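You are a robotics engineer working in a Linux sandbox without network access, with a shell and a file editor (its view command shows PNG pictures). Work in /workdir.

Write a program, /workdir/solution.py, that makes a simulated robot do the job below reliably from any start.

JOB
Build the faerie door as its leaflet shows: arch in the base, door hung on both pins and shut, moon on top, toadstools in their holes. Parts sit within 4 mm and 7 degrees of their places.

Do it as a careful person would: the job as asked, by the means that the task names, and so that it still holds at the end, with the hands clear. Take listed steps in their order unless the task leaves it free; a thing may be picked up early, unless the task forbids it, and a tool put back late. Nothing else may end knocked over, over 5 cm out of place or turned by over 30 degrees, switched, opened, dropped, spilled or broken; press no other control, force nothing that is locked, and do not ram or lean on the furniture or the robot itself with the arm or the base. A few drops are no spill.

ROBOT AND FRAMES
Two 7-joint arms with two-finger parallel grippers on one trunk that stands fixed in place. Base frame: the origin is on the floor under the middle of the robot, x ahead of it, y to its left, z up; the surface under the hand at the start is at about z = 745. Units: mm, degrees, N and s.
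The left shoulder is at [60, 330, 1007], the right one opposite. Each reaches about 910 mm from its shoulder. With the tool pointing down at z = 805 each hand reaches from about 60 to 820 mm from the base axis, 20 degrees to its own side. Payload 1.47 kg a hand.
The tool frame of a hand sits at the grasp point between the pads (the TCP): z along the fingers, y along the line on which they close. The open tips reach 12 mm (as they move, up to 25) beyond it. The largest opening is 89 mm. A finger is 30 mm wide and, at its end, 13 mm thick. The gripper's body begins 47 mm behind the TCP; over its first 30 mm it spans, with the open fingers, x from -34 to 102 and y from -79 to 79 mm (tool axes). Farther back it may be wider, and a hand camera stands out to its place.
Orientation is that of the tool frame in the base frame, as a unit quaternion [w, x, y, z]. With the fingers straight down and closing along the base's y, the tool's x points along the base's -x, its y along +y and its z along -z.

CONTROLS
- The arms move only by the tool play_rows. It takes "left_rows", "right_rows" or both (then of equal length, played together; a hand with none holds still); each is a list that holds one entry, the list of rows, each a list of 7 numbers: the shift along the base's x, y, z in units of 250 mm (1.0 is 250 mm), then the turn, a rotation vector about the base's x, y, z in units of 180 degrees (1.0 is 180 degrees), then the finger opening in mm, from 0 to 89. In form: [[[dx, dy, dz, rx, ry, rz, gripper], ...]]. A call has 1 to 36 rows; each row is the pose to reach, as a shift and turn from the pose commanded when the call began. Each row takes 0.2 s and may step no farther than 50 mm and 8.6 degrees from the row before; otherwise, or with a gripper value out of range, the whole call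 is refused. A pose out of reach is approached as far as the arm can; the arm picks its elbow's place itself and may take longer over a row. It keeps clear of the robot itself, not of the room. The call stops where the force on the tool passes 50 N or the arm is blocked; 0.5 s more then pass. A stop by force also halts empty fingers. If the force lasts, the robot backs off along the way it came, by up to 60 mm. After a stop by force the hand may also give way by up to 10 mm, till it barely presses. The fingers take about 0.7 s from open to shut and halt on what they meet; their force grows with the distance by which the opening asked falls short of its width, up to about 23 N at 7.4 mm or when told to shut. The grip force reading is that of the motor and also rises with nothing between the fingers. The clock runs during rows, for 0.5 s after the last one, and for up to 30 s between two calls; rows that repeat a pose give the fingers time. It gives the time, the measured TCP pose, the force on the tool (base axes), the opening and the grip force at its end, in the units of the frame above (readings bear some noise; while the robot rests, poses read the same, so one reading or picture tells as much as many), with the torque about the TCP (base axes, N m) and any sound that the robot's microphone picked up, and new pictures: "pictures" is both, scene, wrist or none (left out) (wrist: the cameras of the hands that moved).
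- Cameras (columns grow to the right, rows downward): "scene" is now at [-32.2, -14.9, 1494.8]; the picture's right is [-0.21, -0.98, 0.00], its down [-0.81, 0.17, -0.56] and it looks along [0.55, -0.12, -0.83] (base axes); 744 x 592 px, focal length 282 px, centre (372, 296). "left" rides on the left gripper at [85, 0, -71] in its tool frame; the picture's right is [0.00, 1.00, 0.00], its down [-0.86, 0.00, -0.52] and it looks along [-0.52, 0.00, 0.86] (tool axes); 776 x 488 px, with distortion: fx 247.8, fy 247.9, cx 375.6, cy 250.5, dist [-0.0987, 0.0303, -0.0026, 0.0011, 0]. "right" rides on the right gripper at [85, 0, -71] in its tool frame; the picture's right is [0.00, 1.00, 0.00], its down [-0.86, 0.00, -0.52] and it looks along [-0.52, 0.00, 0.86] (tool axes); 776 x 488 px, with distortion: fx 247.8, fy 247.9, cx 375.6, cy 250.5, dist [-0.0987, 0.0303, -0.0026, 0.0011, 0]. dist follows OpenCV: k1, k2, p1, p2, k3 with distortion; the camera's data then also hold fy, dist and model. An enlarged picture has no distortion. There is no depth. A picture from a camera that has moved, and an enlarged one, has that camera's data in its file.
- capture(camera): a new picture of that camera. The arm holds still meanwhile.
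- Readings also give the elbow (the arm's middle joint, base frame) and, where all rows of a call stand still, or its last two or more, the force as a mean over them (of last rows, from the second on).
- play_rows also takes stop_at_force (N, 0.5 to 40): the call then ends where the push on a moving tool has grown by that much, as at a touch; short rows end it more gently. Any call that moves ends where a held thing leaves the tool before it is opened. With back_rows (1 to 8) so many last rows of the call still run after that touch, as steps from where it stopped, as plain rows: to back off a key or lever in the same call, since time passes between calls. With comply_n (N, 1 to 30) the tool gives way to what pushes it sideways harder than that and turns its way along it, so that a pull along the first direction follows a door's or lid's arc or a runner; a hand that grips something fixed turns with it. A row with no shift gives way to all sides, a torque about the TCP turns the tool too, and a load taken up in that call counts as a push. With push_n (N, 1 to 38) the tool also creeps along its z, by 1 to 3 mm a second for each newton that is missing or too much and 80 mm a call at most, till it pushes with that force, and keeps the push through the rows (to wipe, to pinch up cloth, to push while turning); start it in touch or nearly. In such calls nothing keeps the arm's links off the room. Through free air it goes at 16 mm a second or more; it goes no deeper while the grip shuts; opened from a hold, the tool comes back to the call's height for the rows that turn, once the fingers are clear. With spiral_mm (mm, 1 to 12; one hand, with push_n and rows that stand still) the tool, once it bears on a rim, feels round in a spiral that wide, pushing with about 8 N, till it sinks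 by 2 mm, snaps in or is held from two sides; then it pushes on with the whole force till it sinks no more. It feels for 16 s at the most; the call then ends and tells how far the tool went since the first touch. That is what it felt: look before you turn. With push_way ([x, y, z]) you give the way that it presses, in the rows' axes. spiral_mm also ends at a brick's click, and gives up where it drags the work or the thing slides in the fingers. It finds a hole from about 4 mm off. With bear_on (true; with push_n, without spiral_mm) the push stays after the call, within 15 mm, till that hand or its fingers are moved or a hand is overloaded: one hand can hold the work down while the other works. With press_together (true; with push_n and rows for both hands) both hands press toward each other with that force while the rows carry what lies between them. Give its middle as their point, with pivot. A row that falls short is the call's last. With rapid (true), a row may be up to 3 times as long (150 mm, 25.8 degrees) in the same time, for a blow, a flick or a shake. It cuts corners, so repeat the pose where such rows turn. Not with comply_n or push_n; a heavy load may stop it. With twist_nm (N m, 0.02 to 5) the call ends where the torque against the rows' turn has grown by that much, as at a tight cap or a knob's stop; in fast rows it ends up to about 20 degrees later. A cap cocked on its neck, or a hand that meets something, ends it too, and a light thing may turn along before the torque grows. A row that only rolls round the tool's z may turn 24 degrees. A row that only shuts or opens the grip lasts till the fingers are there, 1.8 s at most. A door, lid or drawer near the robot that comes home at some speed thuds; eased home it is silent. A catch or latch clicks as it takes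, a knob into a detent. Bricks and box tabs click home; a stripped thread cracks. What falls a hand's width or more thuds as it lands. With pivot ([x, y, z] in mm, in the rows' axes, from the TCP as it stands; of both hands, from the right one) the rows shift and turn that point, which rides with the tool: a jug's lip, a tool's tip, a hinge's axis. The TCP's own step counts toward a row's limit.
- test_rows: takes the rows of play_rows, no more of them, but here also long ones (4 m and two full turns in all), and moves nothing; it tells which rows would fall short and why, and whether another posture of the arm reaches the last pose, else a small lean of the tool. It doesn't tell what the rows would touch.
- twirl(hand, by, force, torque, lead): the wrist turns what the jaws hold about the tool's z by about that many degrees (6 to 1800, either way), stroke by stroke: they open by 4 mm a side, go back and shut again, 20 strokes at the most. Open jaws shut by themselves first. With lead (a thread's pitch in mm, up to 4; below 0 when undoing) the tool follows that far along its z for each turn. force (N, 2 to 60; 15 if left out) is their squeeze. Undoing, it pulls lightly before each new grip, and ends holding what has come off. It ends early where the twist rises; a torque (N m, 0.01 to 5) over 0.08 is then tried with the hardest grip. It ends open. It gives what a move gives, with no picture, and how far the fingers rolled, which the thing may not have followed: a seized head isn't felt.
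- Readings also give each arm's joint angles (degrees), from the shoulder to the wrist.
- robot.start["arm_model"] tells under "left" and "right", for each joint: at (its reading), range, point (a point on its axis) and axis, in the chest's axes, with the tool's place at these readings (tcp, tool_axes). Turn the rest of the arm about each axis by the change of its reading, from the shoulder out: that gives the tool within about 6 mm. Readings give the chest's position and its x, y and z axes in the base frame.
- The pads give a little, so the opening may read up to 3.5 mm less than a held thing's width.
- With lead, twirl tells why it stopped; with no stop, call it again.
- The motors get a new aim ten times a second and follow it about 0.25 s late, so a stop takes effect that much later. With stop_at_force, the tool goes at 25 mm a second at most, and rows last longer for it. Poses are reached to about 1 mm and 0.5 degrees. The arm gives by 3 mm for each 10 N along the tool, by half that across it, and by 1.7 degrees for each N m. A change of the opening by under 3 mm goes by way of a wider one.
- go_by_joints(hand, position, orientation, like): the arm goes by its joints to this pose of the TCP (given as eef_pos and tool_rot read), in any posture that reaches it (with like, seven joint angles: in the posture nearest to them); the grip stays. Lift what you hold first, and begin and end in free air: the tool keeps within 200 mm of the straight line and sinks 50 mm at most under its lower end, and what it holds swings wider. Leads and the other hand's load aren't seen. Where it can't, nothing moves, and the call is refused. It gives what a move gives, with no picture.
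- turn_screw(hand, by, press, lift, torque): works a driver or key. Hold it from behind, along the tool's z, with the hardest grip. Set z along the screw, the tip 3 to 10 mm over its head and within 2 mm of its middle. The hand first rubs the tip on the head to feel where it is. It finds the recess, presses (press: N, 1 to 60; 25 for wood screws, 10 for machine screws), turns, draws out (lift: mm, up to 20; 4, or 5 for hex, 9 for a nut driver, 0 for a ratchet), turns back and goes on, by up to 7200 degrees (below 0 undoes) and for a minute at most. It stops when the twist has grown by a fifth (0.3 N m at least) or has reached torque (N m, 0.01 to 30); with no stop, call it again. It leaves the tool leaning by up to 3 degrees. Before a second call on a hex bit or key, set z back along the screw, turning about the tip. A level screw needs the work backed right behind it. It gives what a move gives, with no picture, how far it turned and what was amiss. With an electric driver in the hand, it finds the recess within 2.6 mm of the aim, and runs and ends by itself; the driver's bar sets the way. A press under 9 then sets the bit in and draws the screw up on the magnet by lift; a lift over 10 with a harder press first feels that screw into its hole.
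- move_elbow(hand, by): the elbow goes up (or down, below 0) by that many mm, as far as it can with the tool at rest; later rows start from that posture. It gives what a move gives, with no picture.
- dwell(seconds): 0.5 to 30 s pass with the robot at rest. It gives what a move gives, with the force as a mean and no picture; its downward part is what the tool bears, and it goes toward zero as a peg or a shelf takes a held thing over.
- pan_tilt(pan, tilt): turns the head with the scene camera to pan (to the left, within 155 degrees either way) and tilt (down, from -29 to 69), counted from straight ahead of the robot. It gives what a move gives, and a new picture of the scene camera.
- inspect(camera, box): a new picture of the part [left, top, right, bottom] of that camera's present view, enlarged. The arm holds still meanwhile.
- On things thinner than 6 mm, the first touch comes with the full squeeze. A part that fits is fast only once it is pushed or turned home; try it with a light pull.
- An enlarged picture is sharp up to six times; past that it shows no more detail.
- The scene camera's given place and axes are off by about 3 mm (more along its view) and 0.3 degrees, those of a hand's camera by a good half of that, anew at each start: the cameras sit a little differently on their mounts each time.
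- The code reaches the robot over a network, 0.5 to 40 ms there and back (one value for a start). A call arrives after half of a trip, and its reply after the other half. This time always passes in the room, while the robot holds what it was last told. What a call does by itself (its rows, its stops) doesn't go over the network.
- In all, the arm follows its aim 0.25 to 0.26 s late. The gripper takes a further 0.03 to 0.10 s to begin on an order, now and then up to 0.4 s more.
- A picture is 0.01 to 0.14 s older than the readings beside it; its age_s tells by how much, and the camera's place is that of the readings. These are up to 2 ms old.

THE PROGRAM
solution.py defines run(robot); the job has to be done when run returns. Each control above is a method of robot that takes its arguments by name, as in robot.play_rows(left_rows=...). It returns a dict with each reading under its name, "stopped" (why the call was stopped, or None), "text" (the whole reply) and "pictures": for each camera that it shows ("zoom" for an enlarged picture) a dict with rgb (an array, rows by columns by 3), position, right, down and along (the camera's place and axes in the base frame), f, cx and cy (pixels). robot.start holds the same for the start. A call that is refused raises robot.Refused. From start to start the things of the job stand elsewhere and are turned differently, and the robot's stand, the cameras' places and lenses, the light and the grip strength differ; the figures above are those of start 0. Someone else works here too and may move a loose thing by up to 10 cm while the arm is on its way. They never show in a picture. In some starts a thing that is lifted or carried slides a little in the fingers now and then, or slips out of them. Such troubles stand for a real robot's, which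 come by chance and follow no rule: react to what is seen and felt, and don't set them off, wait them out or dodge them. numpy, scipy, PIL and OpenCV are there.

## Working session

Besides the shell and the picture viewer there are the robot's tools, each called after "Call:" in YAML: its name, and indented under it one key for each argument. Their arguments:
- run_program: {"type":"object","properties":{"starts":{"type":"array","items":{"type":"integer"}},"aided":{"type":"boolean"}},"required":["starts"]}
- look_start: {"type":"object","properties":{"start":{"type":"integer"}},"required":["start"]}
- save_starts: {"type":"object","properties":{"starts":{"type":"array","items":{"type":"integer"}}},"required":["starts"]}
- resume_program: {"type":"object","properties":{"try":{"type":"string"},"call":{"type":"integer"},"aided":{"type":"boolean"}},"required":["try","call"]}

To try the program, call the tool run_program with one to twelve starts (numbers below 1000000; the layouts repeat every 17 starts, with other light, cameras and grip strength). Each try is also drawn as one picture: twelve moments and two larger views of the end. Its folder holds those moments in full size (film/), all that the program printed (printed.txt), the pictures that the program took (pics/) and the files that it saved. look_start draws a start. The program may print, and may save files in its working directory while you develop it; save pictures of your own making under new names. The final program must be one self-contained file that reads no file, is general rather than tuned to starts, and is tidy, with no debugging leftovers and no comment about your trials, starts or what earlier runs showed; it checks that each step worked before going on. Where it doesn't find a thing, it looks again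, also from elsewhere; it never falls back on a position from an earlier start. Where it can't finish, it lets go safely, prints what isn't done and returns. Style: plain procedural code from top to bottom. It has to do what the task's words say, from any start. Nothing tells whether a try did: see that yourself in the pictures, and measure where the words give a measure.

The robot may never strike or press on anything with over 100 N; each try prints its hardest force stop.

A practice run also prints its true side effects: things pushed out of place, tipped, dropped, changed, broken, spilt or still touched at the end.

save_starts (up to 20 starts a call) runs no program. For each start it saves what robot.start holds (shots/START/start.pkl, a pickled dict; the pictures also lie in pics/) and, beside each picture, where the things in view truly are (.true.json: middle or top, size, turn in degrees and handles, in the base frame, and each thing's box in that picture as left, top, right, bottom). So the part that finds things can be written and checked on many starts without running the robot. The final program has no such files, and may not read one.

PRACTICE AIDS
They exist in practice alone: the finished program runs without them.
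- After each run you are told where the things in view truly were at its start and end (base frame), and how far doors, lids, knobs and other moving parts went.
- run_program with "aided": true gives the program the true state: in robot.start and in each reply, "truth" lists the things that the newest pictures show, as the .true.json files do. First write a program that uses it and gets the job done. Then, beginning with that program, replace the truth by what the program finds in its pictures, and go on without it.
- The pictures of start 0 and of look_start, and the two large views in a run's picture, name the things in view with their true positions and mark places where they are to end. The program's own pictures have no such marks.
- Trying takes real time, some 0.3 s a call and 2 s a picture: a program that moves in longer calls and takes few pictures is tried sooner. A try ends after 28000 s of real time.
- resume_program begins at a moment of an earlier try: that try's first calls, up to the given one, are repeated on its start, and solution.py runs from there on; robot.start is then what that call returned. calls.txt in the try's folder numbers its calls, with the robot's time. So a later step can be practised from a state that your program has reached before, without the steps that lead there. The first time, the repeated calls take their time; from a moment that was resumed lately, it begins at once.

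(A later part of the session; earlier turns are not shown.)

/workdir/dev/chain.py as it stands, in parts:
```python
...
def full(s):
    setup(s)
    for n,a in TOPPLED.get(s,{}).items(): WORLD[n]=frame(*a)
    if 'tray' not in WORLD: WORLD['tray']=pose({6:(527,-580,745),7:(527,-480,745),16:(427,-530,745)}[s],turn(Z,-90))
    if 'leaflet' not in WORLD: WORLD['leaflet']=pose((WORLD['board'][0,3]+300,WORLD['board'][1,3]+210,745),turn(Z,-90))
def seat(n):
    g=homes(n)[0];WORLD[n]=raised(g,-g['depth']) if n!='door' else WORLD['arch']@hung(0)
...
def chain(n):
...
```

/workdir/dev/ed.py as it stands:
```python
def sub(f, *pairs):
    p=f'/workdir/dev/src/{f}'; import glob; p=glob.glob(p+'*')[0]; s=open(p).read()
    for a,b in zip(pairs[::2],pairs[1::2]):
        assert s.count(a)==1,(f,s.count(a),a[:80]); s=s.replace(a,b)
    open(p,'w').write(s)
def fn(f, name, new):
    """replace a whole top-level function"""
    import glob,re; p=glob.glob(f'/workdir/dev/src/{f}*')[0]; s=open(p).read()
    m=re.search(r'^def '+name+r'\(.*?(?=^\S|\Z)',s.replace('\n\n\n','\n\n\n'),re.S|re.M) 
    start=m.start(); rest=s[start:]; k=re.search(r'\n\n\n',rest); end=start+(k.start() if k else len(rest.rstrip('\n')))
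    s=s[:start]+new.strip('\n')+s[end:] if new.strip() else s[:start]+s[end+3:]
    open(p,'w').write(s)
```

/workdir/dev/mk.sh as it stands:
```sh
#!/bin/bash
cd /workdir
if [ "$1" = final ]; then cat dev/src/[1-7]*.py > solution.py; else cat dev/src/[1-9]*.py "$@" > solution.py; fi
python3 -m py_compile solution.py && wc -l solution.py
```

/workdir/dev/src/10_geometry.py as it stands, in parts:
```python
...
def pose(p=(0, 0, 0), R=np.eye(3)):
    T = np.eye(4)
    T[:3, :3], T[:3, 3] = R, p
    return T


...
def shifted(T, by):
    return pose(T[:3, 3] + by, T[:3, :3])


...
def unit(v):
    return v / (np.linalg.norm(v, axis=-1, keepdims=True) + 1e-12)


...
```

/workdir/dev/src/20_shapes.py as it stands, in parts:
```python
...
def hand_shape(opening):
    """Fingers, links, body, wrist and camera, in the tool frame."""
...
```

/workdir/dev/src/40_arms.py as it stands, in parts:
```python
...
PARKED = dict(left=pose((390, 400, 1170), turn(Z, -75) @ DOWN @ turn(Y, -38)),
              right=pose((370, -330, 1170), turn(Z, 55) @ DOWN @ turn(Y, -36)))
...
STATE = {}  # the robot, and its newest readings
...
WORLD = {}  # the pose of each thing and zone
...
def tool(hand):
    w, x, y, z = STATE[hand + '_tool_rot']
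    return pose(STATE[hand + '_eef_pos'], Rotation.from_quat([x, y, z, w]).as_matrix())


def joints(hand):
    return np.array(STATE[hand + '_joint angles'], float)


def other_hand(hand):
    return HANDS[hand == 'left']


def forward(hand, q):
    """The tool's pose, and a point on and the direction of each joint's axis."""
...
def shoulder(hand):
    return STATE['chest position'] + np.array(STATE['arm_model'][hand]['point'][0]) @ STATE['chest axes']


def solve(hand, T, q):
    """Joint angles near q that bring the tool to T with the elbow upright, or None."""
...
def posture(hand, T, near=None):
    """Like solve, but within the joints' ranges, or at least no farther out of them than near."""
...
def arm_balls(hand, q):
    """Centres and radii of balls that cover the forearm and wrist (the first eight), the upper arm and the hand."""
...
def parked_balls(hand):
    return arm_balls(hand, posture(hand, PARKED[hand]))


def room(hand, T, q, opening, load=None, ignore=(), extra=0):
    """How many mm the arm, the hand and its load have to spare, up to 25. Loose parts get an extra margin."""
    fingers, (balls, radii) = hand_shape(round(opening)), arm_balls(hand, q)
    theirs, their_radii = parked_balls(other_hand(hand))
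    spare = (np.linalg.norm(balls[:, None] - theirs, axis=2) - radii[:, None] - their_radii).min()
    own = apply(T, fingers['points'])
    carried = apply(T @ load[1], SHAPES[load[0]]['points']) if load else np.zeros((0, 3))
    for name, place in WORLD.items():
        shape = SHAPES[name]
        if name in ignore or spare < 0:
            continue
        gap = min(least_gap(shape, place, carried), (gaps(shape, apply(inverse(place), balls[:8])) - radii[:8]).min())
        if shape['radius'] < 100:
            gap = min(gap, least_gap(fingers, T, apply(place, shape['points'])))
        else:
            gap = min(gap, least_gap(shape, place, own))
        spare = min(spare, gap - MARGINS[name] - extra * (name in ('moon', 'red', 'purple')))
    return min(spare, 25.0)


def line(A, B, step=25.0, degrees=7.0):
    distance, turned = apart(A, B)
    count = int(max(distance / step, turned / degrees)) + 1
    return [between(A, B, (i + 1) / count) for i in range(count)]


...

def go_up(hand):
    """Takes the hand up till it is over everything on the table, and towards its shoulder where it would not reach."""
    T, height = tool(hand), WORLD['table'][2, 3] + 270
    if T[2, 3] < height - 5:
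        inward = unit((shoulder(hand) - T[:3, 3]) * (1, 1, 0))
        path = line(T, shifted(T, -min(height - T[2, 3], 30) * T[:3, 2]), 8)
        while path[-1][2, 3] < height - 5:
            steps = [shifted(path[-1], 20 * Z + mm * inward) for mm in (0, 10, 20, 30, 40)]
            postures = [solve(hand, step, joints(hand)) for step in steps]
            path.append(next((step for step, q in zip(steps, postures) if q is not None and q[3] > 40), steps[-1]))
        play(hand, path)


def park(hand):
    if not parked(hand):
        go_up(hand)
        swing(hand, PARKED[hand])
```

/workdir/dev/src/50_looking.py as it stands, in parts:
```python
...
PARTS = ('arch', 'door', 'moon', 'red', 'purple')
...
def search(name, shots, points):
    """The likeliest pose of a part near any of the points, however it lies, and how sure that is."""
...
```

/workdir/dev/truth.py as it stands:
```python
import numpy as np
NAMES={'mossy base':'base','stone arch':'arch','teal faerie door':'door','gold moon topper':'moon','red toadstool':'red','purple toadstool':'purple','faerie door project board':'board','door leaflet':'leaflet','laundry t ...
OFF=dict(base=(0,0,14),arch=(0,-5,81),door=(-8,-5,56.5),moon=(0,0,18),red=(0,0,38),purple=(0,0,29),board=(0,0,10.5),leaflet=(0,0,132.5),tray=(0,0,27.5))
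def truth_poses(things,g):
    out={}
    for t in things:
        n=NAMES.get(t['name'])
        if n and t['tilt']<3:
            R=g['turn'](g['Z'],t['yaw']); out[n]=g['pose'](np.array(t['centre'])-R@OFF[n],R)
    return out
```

```bash
cd /workdir; cat > /tmp/e.py <<'EOF'
exec(open('/workdir/dev/ed.py').read())
sub('40', '''def room(hand, T, q, opening, load=None, ignore=(), extra=0):
    """How many mm the arm, the hand and its load have to spare, up to 25. Loose parts get an extra margin."""
    fingers, (balls, radii) = hand_shape(round(opening)), arm_balls(hand, q)
    theirs, their_radii = parked_balls(other_hand(hand))
    spare = (np.linalg.norm(balls[:, None] - theirs, axis=2) - radii[:, None] - their_radii).min()
''', '''def arms_gap(balls, radii, theirs, their_radii):
    """The room between two arms. The robot lets no wrist come close to the other shoulder."""
    gap = np.linalg.norm(balls[:, None] - theirs, axis=2) - radii[:, None] - their_radii
    gap[4:8, 8:10] -= 40
    return gap.min()


def room(hand, T, q, opening, load=None, ignore=(), extra=0):
    """How many mm the arm, the hand and its load have to spare, up to 25. Loose parts get an extra margin."""
    fingers, (balls, radii) = hand_shape(round(opening)), arm_balls(hand, q)
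    spare = arms_gap(balls, radii, *parked_balls(other_hand(hand)))
''')
fn('40','go_up','''
def go_up(hand):
    """Takes the hand up till it is over everything on the table.

    It comes towards its shoulder where it would not reach, or would meet the other arm.
    """
    T, height = tool(hand), WORLD['table'][2, 3] + 270
    theirs = arm_balls(other_hand(hand), joints(other_hand(hand)))

    def easy(step):
        q = solve(hand, step, joints(hand))
        return q is not None and q[3] > 40 and arms_gap(*arm_balls(hand, q), *theirs) > 10

    if T[2, 3] < height - 5:
        inward = unit((shoulder(hand) - T[:3, 3]) * (1, 1, 0))
        path = line(T, shifted(T, -min(height - T[2, 3], 30) * T[:3, 2]), 8)
        while path[-1][2, 3] < height - 5:
            steps = [shifted(path[-1], 20 * Z + mm * inward) for mm in (0, 10, 20, 30, 40)]
            path.append(next(filter(easy, steps), steps[-1]))
        play(hand, path)
''')
sub('70','''            go_up(hand)
        except''','''            go_up(hand)
            if tool(hand)[2, 3] < WORLD['table'][2, 3] + 200:
                park(hand)
        except''')
EOF
python3 /tmp/e.py; cat dev/plantest.py | head -40; cat > /tmp/goup.py <<'EOF'
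import sys,re,glob; sys.argv=['x','layouts']
exec(open('/workdir/dev/chain.py').read())
full(0)
def setq(hand,q):
    T=forward(hand,np.array(q,float))[0];x,y,z,w=Rotation.from_matrix(T[:3,:3]).as_quat()
    STATE[hand+'_eef_pos']=T[:3,3];STATE[hand+'_tool_rot']=[w,x,y,z];STATE[hand+'_joint angles']=list(q)
def play(hand,path):
    th=parked_balls(other_hand(hand))
    for T in path:
        q=solve(hand,T,joints(hand));print(T[:3,3].round(),None if q is None else round(arms_gap(*arm_balls(hand,q),*th)),end='; ')
    print()
for hand,q in (('right',[89,36,-16,109,-73,49,134]),('left',[56,40,12,89,2,33,-118]),('left',[61,43,20,77,-16,65,120]),('left',[58,43,16,88,-60,54,133])):
    setq(other_hand(hand),posture(other_hand(hand),PARKED[other_hand(hand)]));setq(hand,q);go_up(hand)
EOF
python3 /tmp/goup.py
```

```text
"""offline planner test: python3 dev/plantest.py layouts..."""
import sys,glob,pickle,json,time
sys.path.insert(0,'/workdir/dev')
exec(''.join(open(f).read() for f in sorted(glob.glob('/workdir/dev/src/[1-7]*.py'))))
from truth import *
np.set_printoptions(suppress=True,precision=1,linewidth=170)
def setup(s):
    st=pickle.load(open(f'/workdir/shots/{s}/start.pkl','rb'));STATE.update(st)
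    th=sum([json.load(open(f'/workdir/shots/{s}/pics/000_{c}.true.json'))['things'] for c in ('scene','left','right')],[])
    WORLD.clear();WORLD.update(truth_poses(th,globals()));set_board(WORLD['board']);WORLD.update(wall=pose(),bounds=pose())
    for h in HANDS:
        T=PARKED[h];x,y,z,w=Rotation.from_matrix(T[:3,:3]).as_quat()
        STATE[h+'_eef_pos']=T[:3,3];STATE[h+'_tool_rot']=[w,x,y,z];STATE[h+'_joint angles']=posture(h,T)
def why(hand,T,opening,load=None,ignore=()):
    q=posture(hand,T)
    if q is None: return 'no posture'
    return q.round(),{n:round(room(hand,T,q,opening,load,ignore=[m for m in WORLD if m!=n]),1) for n in ['none']+list(WORLD) if n not in ignore and room(hand,T,q,opening,load,ignore=[m for m in WORLD if m!=n])<10}
if __name__=='__main__':
  for s in map(int,sys.argv[1:]):
    setup(s);out=[]
    for n in PARTS:
        if n not in WORLD: out.append(n+' ?');continue
        t=time.time();p=choose_move(n,[])
        out.append(f"{n}:{p and (p[0][0],p[1]['kind'],round(p[1]['cost']),p[2]['host'])} {time.time()-t:.0f}s".replace("'",'').replace(' ',''))
        g=p[2] if p and p[2]['host']!='board' else homes(n)[0]
        WORLD[n]=raised(g,-g['depth']) if n!='door' else WORLD['arch']@hung(0)
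    print(s,*out,flush=True)
[352. 185. 813.] -11; [346. 185. 817.] -14; [339. 185. 821.] -18; [333. 185. 825.] -21; [313. 150. 845.] 4; [308. 142. 865.] 11; [308. 142. 885.] 12; [308. 142. 905.] 15; [308. 142. 925.] 20; [308. 142. 945.] 15; [303. 133. 965.] 16; [303. 133. 985.] 13; [ 303.  133. 1005.] 11; [ 303.  133. 1025.] 11; 
[ 328. -308.  848.] 26; [ 328. -305.  855.] 24; [ 328. -303.  862.] 23; [ 328. -300.  869.] 22; [ 328. -300.  889.] 15; [ 328. -300.  909.] 11; [ 324. -291.  929.] 18; [ 320. -282.  949.] 15; [ 312. -263.  969.] 11; [ 305. -245.  989.] 13; [ 297. -226. 1009.] 18; [ 293. -217. 1029.] 19; 
[ 230. -284.  854.] 4; [ 230. -284.  862.] 6; [ 230. -284.  869.] 6; [ 230. -285.  877.] 4; [ 219. -246.  897.] 4; [ 211. -217.  917.] 11; [ 211. -217.  937.] 12; [ 211. -217.  957.] 15; [ 211. -217.  977.] 20; [ 211. -217.  997.] 27; [ 211. -217. 1017.] 36; 
[ 375. -251.  822.] -2; [ 371. -251.  828.] -5; [ 367. -252.  834.] -7; [ 362. -252.  840.] -10; [ 343. -217.  860.] 0; [ 338. -208.  880.] 11; [ 338. -208.  900.] 21; [ 338. -208.  920.] 32; [ 338. -208.  940.] 34; [ 338. -208.  960.] 37; [ 338. -208.  980.] 36; [ 338. -208. 1000.] 24; [ 338. -208. 1020.] 13; 
```

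```bash
cd /workdir; python3 - <<'EOF'
exec(open('/workdir/dev/ed.py').read())
sub('40','*theirs) > 10','*theirs) > 0')
EOF
python3 /tmp/goup.py; cat > /tmp/lay.py <<'EOF'
import sys; sys.argv=['x','layouts']
exec(open('/workdir/dev/chain.py').read())
def locate(name): return True
for s in range(17):
    full(s);WORLD['wall']=pose(Y*min(0,WORLD['tray'][1,3]+430));out=[]
    for n in PARTS:
        if n not in WORLD: out.append(n+'?');continue
        ok,o=chain(n);out.append(('' if ok else 'FAIL ')+f'{n}:{len(o)}');seat(n)
    print(s,*out,flush=True)
EOF
time python3 /tmp/lay.py; awk 'length>120{print FILENAME": "FNR}' dev/src/[1-7]*.py
```

```text
[352. 185. 813.] -11; [346. 185. 817.] -14; [339. 185. 821.] -18; [333. 185. 825.] -21; [313. 150. 845.] 4; [313. 150. 865.] 3; [313. 150. 885.] 4; [313. 150. 905.] 8; [313. 150. 925.] 13; [313. 150. 945.] 9; [313. 150. 965.] 3; [308. 142. 985.] 5; [ 308.  142. 1005.] 4; [ 308.  142. 1025.] 4; 
[ 328. -308.  848.] 26; [ 328. -305.  855.] 24; [ 328. -303.  862.] 23; [ 328. -300.  869.] 22; [ 328. -300.  889.] 15; [ 328. -300.  909.] 11; [ 328. -300.  929.] 9; [ 324. -291.  949.] 9; [ 316. -272.  969.] 5; [ 308. -254.  989.] 5; [ 305. -245. 1009.] 1; [ 301. -235. 1029.] 1; 
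[ 230. -284.  854.] 4; [ 230. -284.  862.] 6; [ 230. -284.  869.] 6; [ 230. -285.  877.] 4; [ 230. -285.  897.] 1; [ 225. -265.  917.] 0; [ 225. -265.  937.] 1; [ 222. -256.  957.] 6; [ 222. -256.  977.] 5; [ 222. -256.  997.] 6; [ 222. -256. 1017.] 10; 
[ 375. -251.  822.] -2; [ 371. -251.  828.] -5; [ 367. -252.  834.] -7; [ 362. -252.  840.] -10; [ 343. -217.  860.] 0; [ 343. -217.  880.] 9; [ 343. -217.  900.] 19; [ 343. -217.  920.] 30; [ 343. -217.  940.] 35; [ 343. -217.  960.] 38; [ 343. -217.  980.] 28; [ 343. -217. 1000.] 15; [ 343. -217. 1020.] 4; 
0 arch:1 door:1 moon:1 red:1 purple:1
1 arch:1 door:1 moon:1 red:1 purple:1
2 arch:1 door:1 moon:1 red:1 purple:1
3 arch:1 door:1 moon:1 red:1 purple:1
4 arch:1 door:1 moon:1 red:1 purple:1
5 arch:1 door:1 moon:1 red:1 purple:1
6 arch:1 door:1 moon:3 red:1 purple:1
7 arch:1 door:1 moon:1 red:1 purple:1
8 arch:1 door:1 moon:1 red:1 purple:1
9 arch:1 door:1 moon:1 red:1 purple:1
10 arch:1 door:1 moon:1 red:1 purple:1
11 arch:1 door:1 moon:1 red:1 purple:1
12 arch:1 door:1 moon:1 red:1 purple:1
13 arch:1 door:1 moon:1 red:1 purple:1
14 arch:1 door:1 moon:1 red:1 purple:1
15 arch:1 door:1 moon:1 red:1 purple:1
16 arch:1 door:1 moon:1 red:1 purple:1
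real	1m46.864s
user	1m53.832s
sys	0m0.332s
```

```bash
cd /workdir; cat > dev/forces.py <<'EOF'
import re,glob,sys,numpy as np
for pat in sys.argv[1:]:
  for f in sorted(glob.glob(f'/workdir/runs/{pat}_*/log.txt')):
    L=open(f).read().split('\n')
    for i,l in enumerate(L):
        m=re.search(r'play ([lr]) (\d+) (<.*?>) e \[(.*?)\] ([\d.]+) F \[(.*?)\] w ([\d.]+) q \[(.*?)\] ?(\S*)',l)
        if not m: continue
        F=np.linalg.norm(np.array(m[6].split(),float))
        if (F>4.5 and not m[9] and 'SPIRAL' not in l) or F>14: print(f.split('/')[-2],i+1,m[1],m[2],m[3][:28],'e',m[4],'F',m[6],'w',m[7],m[9],l[-25:])
EOF
python3 dev/forces.py 019 020 025 026 027 028; dev/mk.sh
```

```text
019_start31 420 l 20 <456.0,89.0,878.4 yaw30.0 z( e -1.2 -1.9  0.3 F -4.3 -3.5  1.5 w 88.8  1  -3 118  15  60  47]   
028_start22 177 l 12 <337.3,-295.3,1025.2 yaw179. e  1.   1.3 -5.4 F  2.3  0.9 -9.4 w 0.0  6   77    7   58 -119]   
028_start28 194 r 65 <384.0,87.2,803.4 yaw-2.4 z( e -0.8 -1.   2.2 F -1.3 -0.5  4.7 w 11.1  7 -64 130 -50  18 127]   
2023 solution.py
```

```bash
cd /workdir; sed -n 412,426p runs/019_start31/log.txt | cut -c1-200; sed -n 150,260p runs/028_start28/log.txt | cut -c1-230
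```

```text
292  797s     measure red [#105,#106,#107,#108] <501.7,-45.6,753.5 yaw101.3 z(0.026,-0.060,1.00)> sure 0.32 moved [8.6 7.7] 
292  798s     search red -> [<495.7,-44.5,753.0 yaw-83.4 z(0.116,-0.080,0.99)>,0.29] (1.5s)
292  798s     measure purple [#105,#106,#107,#108] <386.8,24.8,747.7 yaw100.1 z(0.105,-0.088,0.99)> sure 0.00 moved [9.  4.1] 
292  799s     search purple -> [<361.0,-500.9,824.3 yaw156.4 z(-0.312,0.646,0.70)>,0.07] (1.2s)
292  801s     search moon -> [<256.0,-74.2,745.2 yaw61.6 z(-0.209,-0.087,0.97)>,0.09] (1.3s)
292  801s     measure arch [#105,#106,#107,#108] <453.7,12.6,680.1 yaw-123.0 z(-0.539,0.674,0.51)> sure 0.26 moved [30.9 16.1] 
292  804s     search arch -> [<264.1,-421.2,973.1 yaw-16.0 z(0.422,-0.727,-0.54)>,0.09] (2.8s)
294  812s    play l 11 <432.1,21.2,878.4 yaw-60.0 z(-0.129,0.224,-0.97)> e [ 0.2  0.5 -1.3] 0.3 F [ 0.5 -0.1  0.1] w 88.8 q [ 36  19   7 106  -8  70 -14]   
296  816s    play l 20 <456.0,89.0,878.4 yaw30.0 z(-0.224,-0.129,-0.97)> e [-1.2 -1.9  0.3] 0.5 F [-4.3 -3.5  1.5] w 88.8 q [ 29  11  -3 118  15  60  47]   
297  817s    measure arch [#109,#110] <451.3,3.1,683.5 yaw-125.9 z(-0.455,0.732,0.51)> sure 0.04 moved [10.3  6.2] 
297  817s    measure arch [#109,#110] <453.7,-5.9,691.2 yaw44.0 z(-0.462,0.793,0.40)> sure 0.02 moved [21.6 11.6] 
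297  819s    search arch -> [<492.7,66.8,895.5 yaw-87.6 z(-0.024,0.279,-0.96)>,0.29] (1.7s)
297  819s    survey 
298  824s     play l 10 <461.5,91.1,1027.7 yaw29.5 z(-0.223,-0.133,-0.97)> e [1.  3.7 1. ] 0.6 F [-0.7 -0.3  0.4] w 88.8 q [ 28   4  -4 101  13  84  52]   
299  826s     play l 10 <452.1,96.6,1010.5 yaw30.0 z(0.000,0.000,-1.00)> e [ 0.3 -1.8 -0.5] 0.6 F [ 0.3 -0.5  0.6] w 88.8 q [ 31  -4   0 114   0  70  60]   
116  179s     hold purple #39 [0.43, 0.44] shift [-0.3  3.8 -1.9] turn [-4.2 -0.4  0.2] [0.52, 0.52] ERR[ 0.7  0.2 -0.3] tilt4.4/5 yaw178.8
117  180s     play l 3 <314.6,-80.8,833.3 yaw77.8 z(-0.070,0.023,-1.00)> e [-1.1  1.   1. ] 0.4 F [ 0.2  0.3 -0.3] w 35.9 q [ 42  16  16 121  -2  48 137] 5  
118  181s     play l 1 <314.6,-80.8,833.3 yaw77.8 z(-0.070,0.023,-1.00)> e [ 0.8  0.  -0.2] 0.3 F [-0.1 -0.2  0.2] w 35.9 q [ 42  16  16 121  -2  47 137] 5  
119  181s     play l 1 <314.6,-80.8,833.3 yaw77.8 z(-0.070,0.023,-1.00)> e [-0.7  0.3 -0.7] 0.4 F [ 1.2  1.2 -0.1] w 35.9 q [ 42  16  16 121  -2  47 136] 5  
122  183s     hold purple #42 [0.51, 0.4] shift [-0.2  0.1  0.3] turn [-0.1  0.1  0.8] [0.54, 0.54] ERR[0.8 0.  0.2] tilt0.1/0 yaw177.5
123  184s     play l 3 <314.7,-80.6,823.6 yaw78.6 z(-0.073,0.022,-1.00)> e [-0.6  0.4 -0.1] 0.2 F [-0.1 -0.3 -1. ] w 35.9 q [ 42  17  16 121  -2  46 138] 5  
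123  184s    lower left goal(board<170.0,-95.2,9.0 yaw80.0 z(0.000,0.000,1.00)>) False 
124  186s     play l 13 <314.7,-80.6,805.1 yaw78.6 z(-0.073,0.022,-1.00)> e [ 0.5 -0.1  3. ] 0.5 F [ 0.3 -0.2  1.4] w 35.9 q [ 42  19  15 122  -3  44 138] 3 ose now lies on the row's line, as far along as the tool got 
127  188s     hold purple #45 [0.59, 0.44] shift [ 0.4 -0.  -0.6] turn [-0.2 -0.2  0. ] [0.5, 0.45] ERR[0.1 0.4 0.3] tilt0.2/0 yaw178.1
127  188s    lower -> True
127  188s    let_go left 
128  190s     play l 6 <315.2,-80.7,808.1 yaw79.0 z(-0.072,0.024,-1.00)> e [ 0.9 -0.1  0. ] 0.0 F [ 0.   0.2 -0.2] w 49.5 q [ 42  19  15 121  -3  44 138]   
129  191s     play l 10 <318.7,-81.9,857.5 yaw79.0 z(-0.072,0.024,-1.00)> e [-1.4 -0.  -0.5] 0.0 F [ 0.8 -0.2  0.3] w 49.5 q [ 42  14  16 119  -1  51 137]   
129  191s   locate door 
130  193s    play l 26 <416.3,242.3,902.7 yaw120.0 z(0.129,-0.224,-0.97)> e [0.4 1.  0.7] 0.3 F [-0.9  0.  -0.4] w 88.9 q [ 15 -21  -7 152  15  40 118]   
132  196s    play l 27 <461.5,229.9,902.7 yaw30.0 z(-0.224,-0.129,-0.97)> e [ 0.1 -0.7 -0.9] 0.2 F [-1.2 -0.3 -0.1] w 88.9 q [ 22   3 -13 124  11  66  34]   
133  197s    measure door [#48,#49] <380.2,216.3,768.1 yaw-92.0 z(0.999,-0.035,-0.00)> sure 0.81 moved [0.3 0.3] ERR[-0.  -0.8 -0.9] tilt90.1/90 yaw-0.0
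133  197s    measure door [#48,#49] <380.4,216.3,768.0 yaw87.8 z(0.999,-0.038,-0.01)> sure 0.62 moved [0.3 0.3] ERR[ -0.5 -16.8 -11.4] tilt90.3/90 yaw179.8
133  197s   locate -> True
133  197s    plan_move door -> None (0.0s)
133  197s    plan_move door -> None (0.0s)
133  198s    plan_move door -> None (0.3s)
133  198s    plan_move door -> None (0.0s)
133  198s    plan_move door -> None (0.1s)
133  198s    locate moon 
134  200s     play l 14 <320.5,162.2,878.5 yaw-0.0 z(-0.259,0.000,-0.97)> e [-0.   0.6  0.1] 0.3 F [0.3 1.2 0.9] w 88.9 q [ 34 -14  -6 145   6  62  25]   
136  202s     play l 19 <306.9,148.9,878.5 yaw-90.0 z(0.000,0.259,-0.97)> e [ 0.5 -1.3  0.7] 0.1 F [0.7 0.1 0.6] w 88.9 q [ 45 -16  -2 148 -13  60 -39]   
137  203s     measure moon [#50,#51] <306.5,162.5,753.7 yaw51.8 z(0.003,0.003,1.00)> sure 0.77 moved [0.5 0.8] ERR[-0.5 -0.5 -0.3] tilt0.2/0 yaw179.8
137  203s    locate -> True
137  204s    plan_move moon -> [right,grasp(0, -10, 0)c13<-8.9,0.0,28.5 yaw180.0 z(0.174,0.000,-0.98)>,goal(board<-0.0,-10.0,17.2 yaw-90.0 z(-0.000,-0.914,0.41)>)] (1.0s)
137  204s   next_move door -> [moon,right,grasp(0, -10, 0)c13<-8.9,0.0,28.5 yaw180.0 z(0.174,0.000,-0.98)>,goal(board<-0.0,-10.0,17.2 yaw-90.0 z(-0.000,-0.914,0.41)>)] (7.0s)
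137  204s   take right moon grasp(0, -10, 0)c13<-8.9,0.0,28.5 yaw180.0 z(0.174,0.000,-0.98)> 
138  206s    play l 10 <307.4,139.8,1028.2 yaw-90.0 z(-0.001,0.259,-0.97)> e [-0.2  0.8  0.5] 0.0 F [ 0.8 -1.2 -0.6] w 88.9 q [ 48 -24  -2 129 -11  86 -42]   
141  212s    play r 22 <295.4,148.3,835.7 yaw-128.3 z(0.104,0.134,-0.99)> e [-0.6 -0.6 -1.3] 0.5 F [ 0.4 -1.2 -0.2] w 27.5 q [  47   17   18  123  -14   32 -157]   
142  213s    measure moon [#52] <306.7,162.6,753.7 yaw51.8 z(0.003,0.002,1.00)> sure 0.82 moved [0.3 0. ] ERR[-0.2 -0.4 -0.3] tilt0.2/0 yaw179.8
143  213s    play r 1 <296.7,149.8,825.8 yaw-128.2 z(0.104,0.134,-0.99)> e [-0.4 -0.5  0.6] 0.5 F [-0.1 -0.1 -0.2] w 27.5 q [  47   19   18  122  -14   32 -158]   
144  214s    play r 1 <296.7,149.8,825.8 yaw-128.2 z(0.104,0.134,-0.99)> e [0.6 0.2 0.4] 0.4 F [-0.2  0.7  0.1] w 27.5 q [  47   19   18  122  -14   31 -157]   
145  215s    play r 12 <301.3,155.7,782.2 yaw-128.2 z(0.104,0.134,-0.99)> e [-0.3  0.8  0.8] 0.3 F [-0.1  0.  -0.3] w 27.5 q [  48   25   15  121  -18   26 -154] 4  
146  215s    play r 1 <301.3,155.7,782.2 yaw-128.2 z(0.104,0.134,-0.99)> e [-0.4  0.6 -0.1] 0.5 F [ 0.7 -0.7 -0.1] w 27.5 q [  48   26   16  120  -18   27 -154] 4  
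147  216s    play r 1 <301.3,155.7,782.2 yaw-128.2 z(0.104,0.134,-0.99)> e [ 0.2 -0.7 -0.5] 0.5 F [-0.2 -0.1 -0.1] w 27.5 q [  49   25   15  121  -19   26 -153] 4  
148  216s    play r 1 <301.3,155.7,782.2 yaw-128.2 z(0.104,0.134,-0.99)> e [-0.  -0.2  0.5] 0.3 F [ 0.6 -0.1  0.2] w 27.5 q [  48   25   16  121  -18   26 -154] 4  
149  217s    play r 6 <301.3,155.5,782.7 yaw-128.4 z(0.102,0.138,-0.99)> e [ 0.2 -0.1 -0.1] 0.0 F [-0.1  0.2  0. ] w 13.8 q [  48   25   16  121  -18   26 -154]   
150  220s    play r 11 <301.5,155.4,807.6 yaw-128.4 z(0.102,0.138,-0.99)> e [ 0.4  0.5 -0.6] 0.0 F [0.9 0.3 0.3] w 13.8 q [  49   22   15  121  -15   29 -156]   
150  220s   put right goal(board<-0.0,-10.0,17.2 yaw-90.0 z(-0.000,-0.914,0.41)>) 
152  234s    play r 65 <384.0,87.2,803.4 yaw-2.4 z(0.828,-0.034,-0.56)> e [-0.8 -1.   2.2] 0.5 F [-1.3 -0.5  4.7] w 11.1 q [126  47 -64 130 -50  18 127]   
154  237s    measure board [#53] <415.6,84.4,744.2 yaw-92.1 z(0.000,0.000,1.00)> sure 0.57 moved [1.8 0.2] ERR[-0.4 -0.6 -0.3] tilt0.0/0 yaw-0.1
154  237s    measure board [#53] <415.6,84.4,744.2 yaw-92.1 z(0.000,0.000,1.00)> sure 0.57 moved [1.8 0.2] ERR[-0.4 -0.6 -0.3] tilt0.0/0 yaw-0.1
154  237s    line_up right goal(board<-0.0,-10.0,17.2 yaw-90.0 z(-0.000,-0.914,0.41)>) 
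157  239s     hold moon #54 [0.55, 0.65] shift [-24.9  -0.7   5.1] turn [ -0.4 -14.2  -0.2] [0.18, 0.41] ERR[-0.2  3.4  3.3] tilt52.0/67 yaw160.2
158  241s     play r 5 <382.3,84.6,814.3 yaw-2.8 z(0.940,-0.028,-0.34)> e [-0.3  1.2 -2.2] 0.5 F [-1.1  0.2  0.1] w 11.1 q [103  34 -32 126 -85  51 153] 5  
159  242s     play r 1 <382.3,84.6,814.3 yaw-2.8 z(0.940,-0.028,-0.34)> e [ 0.8 -0.5  0.3] 0.4 F [-0.2 -0.3 -0.3] w 11.1 q [103  33 -32 126 -86  52 154] 5  
160  242s     play r 1 <382.3,84.6,814.3 yaw-2.8 z(0.940,-0.028,-0.34)> e [-0.9 -0.3 -0.8] 0.3 F [0.2 0.9 0.6] w 11.1 q [103  33 -32 126 -85  52 154] 5  
163  245s     hold moon #57 [0.56, 0.63] shift [ 0.2 -0.2  0.2] turn [-0.2 -0.1 -0.2] [0.42, 0.4] ERR[-0.4  3.4  3.1] tilt66.1/80 yaw141.9
164  246s     play r 3 <382.0,84.2,804.1 yaw-3.4 z(0.941,-0.025,-0.34)> e [-0.2  0.   3.3] 0.3 F [-0.5  0.5 -0.6] w 11.1 q [103  34 -31 126 -86  51 155] 5 ose now lies on the row's line, as far along as the tool got 
164  246s    lower right goal(board<-0.0,-10.0,17.2 yaw-90.0 z(-0.000,-0.914,0.41)>) False 
165  247s     play r 7 <382.0,84.2,797.6 yaw-3.4 z(0.941,-0.025,-0.34)> e [-0.3  0.1  9.6] 0.3 F [-0.8 -0.1  0.4] w 11.1 q [103  34 -31 126 -86  51 155] 3 ose now lies on the row's line, as far along as the tool got 
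165  247s    lower -> True
165  247s    let_go right 
166  248s     play r 6 <381.7,84.3,807.2 yaw-2.9 z(0.940,-0.024,-0.34)> e [0. 0. 0.] 0.0 F [ 1.1 -0.4 -0.4] w 25.0 q [103  34 -31 126 -86  51 155]   
167  249s     play r 9 <339.9,85.4,822.4 yaw-2.9 z(0.940,-0.024,-0.34)> e [-0.4 -0.3 -0.1] 0.0 F [-0.7 -1.1 -0.3] w 25.0 q [107  29 -29 129 -82  56 153]   
167  249s   locate door 
168  250s    play r 13 <311.3,85.8,1012.5 yaw-2.9 z(0.940,-0.024,-0.34)> e [0.8 0.1 0.3] 0.1 F [-0.3 -0.9  0.3] w 25.0 q [110   0 -25 130 -77  75 128]   
171  254s    play l 17 <449.4,242.2,902.9 yaw60.0 z(-0.129,-0.224,-0.97)> e [ 0.2 -0.3  0.1] 0.3 F [-0.2  0.3  0.6] w 88.9 q [ 17  -4 -11 132  15  59  58]   
173  257s    play l 23 <461.3,196.9,902.9 yaw-30.0 z(-0.224,0.129,-0.97)> e [-0.1  0.9 -0.1] 0.2 F [-0.3  0.1  0.4] w 88.9 q [ 23   6  -3 118  -3  70  -9]   
174  258s    measure door [#60,#61] <380.2,216.0,767.9 yaw-92.1 z(0.999,-0.037,0.00)> sure 0.71 moved [0.4 0.5] ERR[-0.1 -1.2 -1. ] tilt89.9/90 yaw-0.1
174  258s    measure door [#60,#61] <380.0,216.0,767.6 yaw87.9 z(0.999,-0.036,0.01)> sure 0.55 moved [0.6 0.8] ERR[ -0.8 -17.  -11.1] tilt89.7/90 yaw179.9
174  258s   locate -> True
174  258s    plan_move door -> None (0.0s)
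174  258s    plan_move door -> None (0.0s)
174  258s    plan_move door -> None (0.3s)
174  258s    plan_move door -> None (0.0s)
174  259s    plan_move door -> None (0.1s)
174  260s     route <427.1,214.1,810.0 yaw177.9 z(0.002,0.008,-1.00)> <315.9,116.5,795.1 yaw-92.1 z(-0.000,-0.000,-1.00)> None 0.4s
174  260s     route <427.1,214.1,810.0 yaw-2.1 z(0.002,0.008,-1.00)> <315.9,116.5,795.1 yaw87.9 z(-0.000,-0.000,-1.00)> None 0.3s
174  261s    plan_move door -> [left,grasp(1, 90, 0)c32<0.0,-17.0,47.0 yaw90.0 z(0.000,1.000,-0.00)>,goal(board<15.4,-24.2,11.9 yaw-90.0 z(1.000,-0.000,0.00)>)] (1.8s)
174  261s   next_move door -> [door,left,grasp(1, 90, 0)c32<0.0,-17.0,47.0 yaw90.0 z(0.000,1.000,-0.00)>,goal(board<15.4,-24.2,11.9 yaw-90.0 z(1.000,-0.000,0.00)>)] (2.4s)
174  261s   take left door grasp(1, 90, 0)c32<0.0,-17.0,47.0 yaw90.0 z(0.000,1.000,-0.00)> 
175  263s    play l 17 <427.1,213.7,825.9 yaw-2.1 z(0.002,0.008,-1.00)> e [-0.9 -0.7  0.1] 0.5 F [-0.6  0.   0.4] w 88.9 q [ 22  -2  -4 145  -1  37  16]   
176  264s    measure door [#62] <379.9,216.3,767.8 yaw-92.0 z(0.999,-0.036,0.00)> sure 0.86 moved [0.5 0.1] ERR[-0.4 -0.8 -1.1] tilt89.9/90 yaw-0.0
177  264s    play l 1 <426.8,214.2,815.9 yaw-2.1 z(0.002,0.008,-1.00)> e [ 0.7  0.2 -0.2] 0.5 F [ 1.  -0.2  0.2] w 88.9 q [ 22   0  -4 146   0  34  16]   
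178  265s    play l 8 <426.8,214.5,784.9 yaw-2.1 z(0.002,0.008,-1.00)> e [-1.  -0.6  0.1] 0.3 F [-0.5 -0.6 -0.6] w 88.9 q [ 22   5  -4 147  -1  29  17] 4  
179  265s    play l 1 <426.8,214.5,784.9 yaw-2.1 z(0.002,0.008,-1.00)> e [1.  0.2 0.2] 0.6 F [ 0.1 -0.6  0.1] w 88.9 q [ 21   5  -4 146   0  29  15] 4  
180  266s    play l 1 <426.8,214.5,784.9 yaw-2.1 z(0.002,0.008,-1.00)> e [-0.5  1.1 -0.1] 0.3 F [-0.4 -0.2  0. ] w 88.9 q [ 22   4  -4 147  -1  29  16] 4  
181  266s    play l 1 <426.8,214.5,784.9 yaw-2.1 z(0.002,0.008,-1.00)> e [-0.1 -0.1 -0.1] 0.3 F [-0.6 -0.4 -0.8] w 88.9 q [ 22   5  -4 147  -1  29  17] 4  
182  267s    play l 6 <426.7,214.4,784.8 yaw-1.9 z(0.004,0.012,-1.00)> e [ 0.3 -0.2 -0.1] 0.3 F [ 0.2 -0.6  0.1] w 73.8 q [ 21   5  -4 147   0  29  16]   
183  269s    play l 11 <427.0,214.2,809.7 yaw-1.9 z(0.004,0.006,-1.00)> e [ 0.2 -0.4  0.3] 0.1 F [-0.4 -0.8  0.3] w 73.8 q [ 21   0  -4 146   0  33  16]   
183  269s   put left goal(board<15.4,-24.2,11.9 yaw-90.0 z(1.000,-0.000,0.00)>) 
184  273s    !! put the door left the fingers
184  273s   recover 
185  274s    play l 11 <391.2,32.4,1029.1 yaw-87.6 z(0.001,-0.001,-1.00)> e [ 0.7  1.5 -1.1] 0.4 F [ 0.2 -0.6  0.5] w 0.4 q [ 32  -7   9 114   1  72 -46]   
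185  274s   locate door 
185  274s    survey 
186  275s     play l 13 <368.9,116.2,993.2 yaw-120.0 z(0.129,0.224,-0.97)> e [-1.  -1.   0.6] 0.3 F [ 0.   0.2 -0.5] w 88.8 q [ 34 -17   9 130 -13  70 -74]   
188  278s     play l 23 <323.1,15.5,993.2 yaw150.0 z(0.224,-0.129,-0.97)> e [ 1.  -0.5  0.1] 0.2 F [0.1 0.1 0.7] w 88.8 q [  53  -22    0  139   -8   50 -153]   
191  283s     play l 45 <466.3,-3.9,993.2 yaw-60.0 z(-0.129,0.224,-0.97)> e [-0.   0.2 -0.4] 0.2 F [0.6 0.  0.5] w 88.8 q [ 43  22  -1  82  -4  90 -18]   
192  284s     measure base [#63,#64,#65] <478.8,-64.4,753.3 yaw-134.0 z(-0.000,-0.000,1.00)> sure 0.75 moved [0.5 0. ] ERR[-1.2  0.6 -0.7] tilt0.0/0 yaw-0.0
192  284s     measure board [#63,#64,#65] <415.7,86.4,744.2 yaw-92.1 z(0.000,0.000,1.00)> sure 0.35 moved [2.  0.1] ERR[-0.3  1.4 -0.3] tilt0.0/0 yaw-0.1
193  285s     play l 3 <469.0,-8.5,1013.5 yaw-60.1 z(-0.127,0.225,-0.97)> e [-0.4 -0.9 -0.1] 0.2 F [-0.2  0.4 -0.1] w 88.8 q [ 43  24  -1  76  -4  94 -18]   
196  287s     align base [-0.6  0.4 -0.4] [0.0, 0.03, -0.02] 0.66
196  287s     measure leaflet [#66] <728.3,199.5,745.0 yaw-89.0 z(-0.000,0.000,1.00)> sure 0.34 moved [0.5 0. ] 
196  289s     search door -> [<386.2,78.8,775.5 yaw175.8 z(-0.060,-0.983,-0.17)>,0.58] (1.0s)
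196  289s     measure red [#63,#64,#65,#66] <320.3,-229.0,743.1 yaw128.7 z(0.020,-0.053,1.00)> sure 0.60 moved [2.  1.8] ERR[-0.9  2.  -2. ] tilt3.2/0 yaw-10.3
196  289s     measure purple [#63,#64,#65,#66] <314.0,-79.5,752.1 yaw-11.9 z(0.016,-0.017,1.00)> sure 0.65 moved [2.6 1.5] ERR[-0.5  0.  -2. ] tilt1.3/0 yaw178.1
196  289s     measure moon [#63,#64,#65,#66] <407.7,84.2,761.2 yaw178.5 z(-0.915,0.044,0.40)> sure 0.55 moved [7.6 0.8] ERR[ 0.2 -0.  -0.6] tilt66.3/66 yaw-178.5
196  289s     measure arch [#63,#64,#65,#66] <502.8,-86.5,766.7 yaw-134.3 z(-0.004,-0.004,1.00)> sure 0.69 moved [0.5 0.3] ERR[-0.  -0.4 -0.3] tilt0.3/0 yaw-0.3
198  292s    play l 12 <415.4,27.1,901.2 yaw-0.0 z(-0.259,0.000,-0.97)> e [-0.9  1.5 -0.5] 0.2 F [0.5 0.1 1.1] w 88.8 q [ 32  12   4 112   8  68  33]   
200  296s    play l 18 <382.1,-5.9,901.2 yaw-90.0 z(0.000,0.259,-0.97)> e [ 0.7 -1.5  0.5] 0.4 F [-0.2  0.5  0.4] w 88.8 q [ 36  13  16 111 -13  69 -32]   
201  296s    measure door [#67,#68] <385.9,78.6,775.9 yaw175.6 z(-0.061,-0.983,-0.17)> sure 0.69 moved [0.5 0.8] ERR[-0.1 -0.3 -0.2] tilt99.9/100 yaw-0.4
201  297s    measure door [#67,#68] <386.0,78.7,775.7 yaw-4.4 z(-0.062,-0.983,-0.17)> sure 0.58 moved [0.3 0.3] ERR[-15.    2.6 -11.6] tilt99.9/100 yaw179.6
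201  297s   locate -> True
201  297s    plan_move door -> None (0.0s)
```

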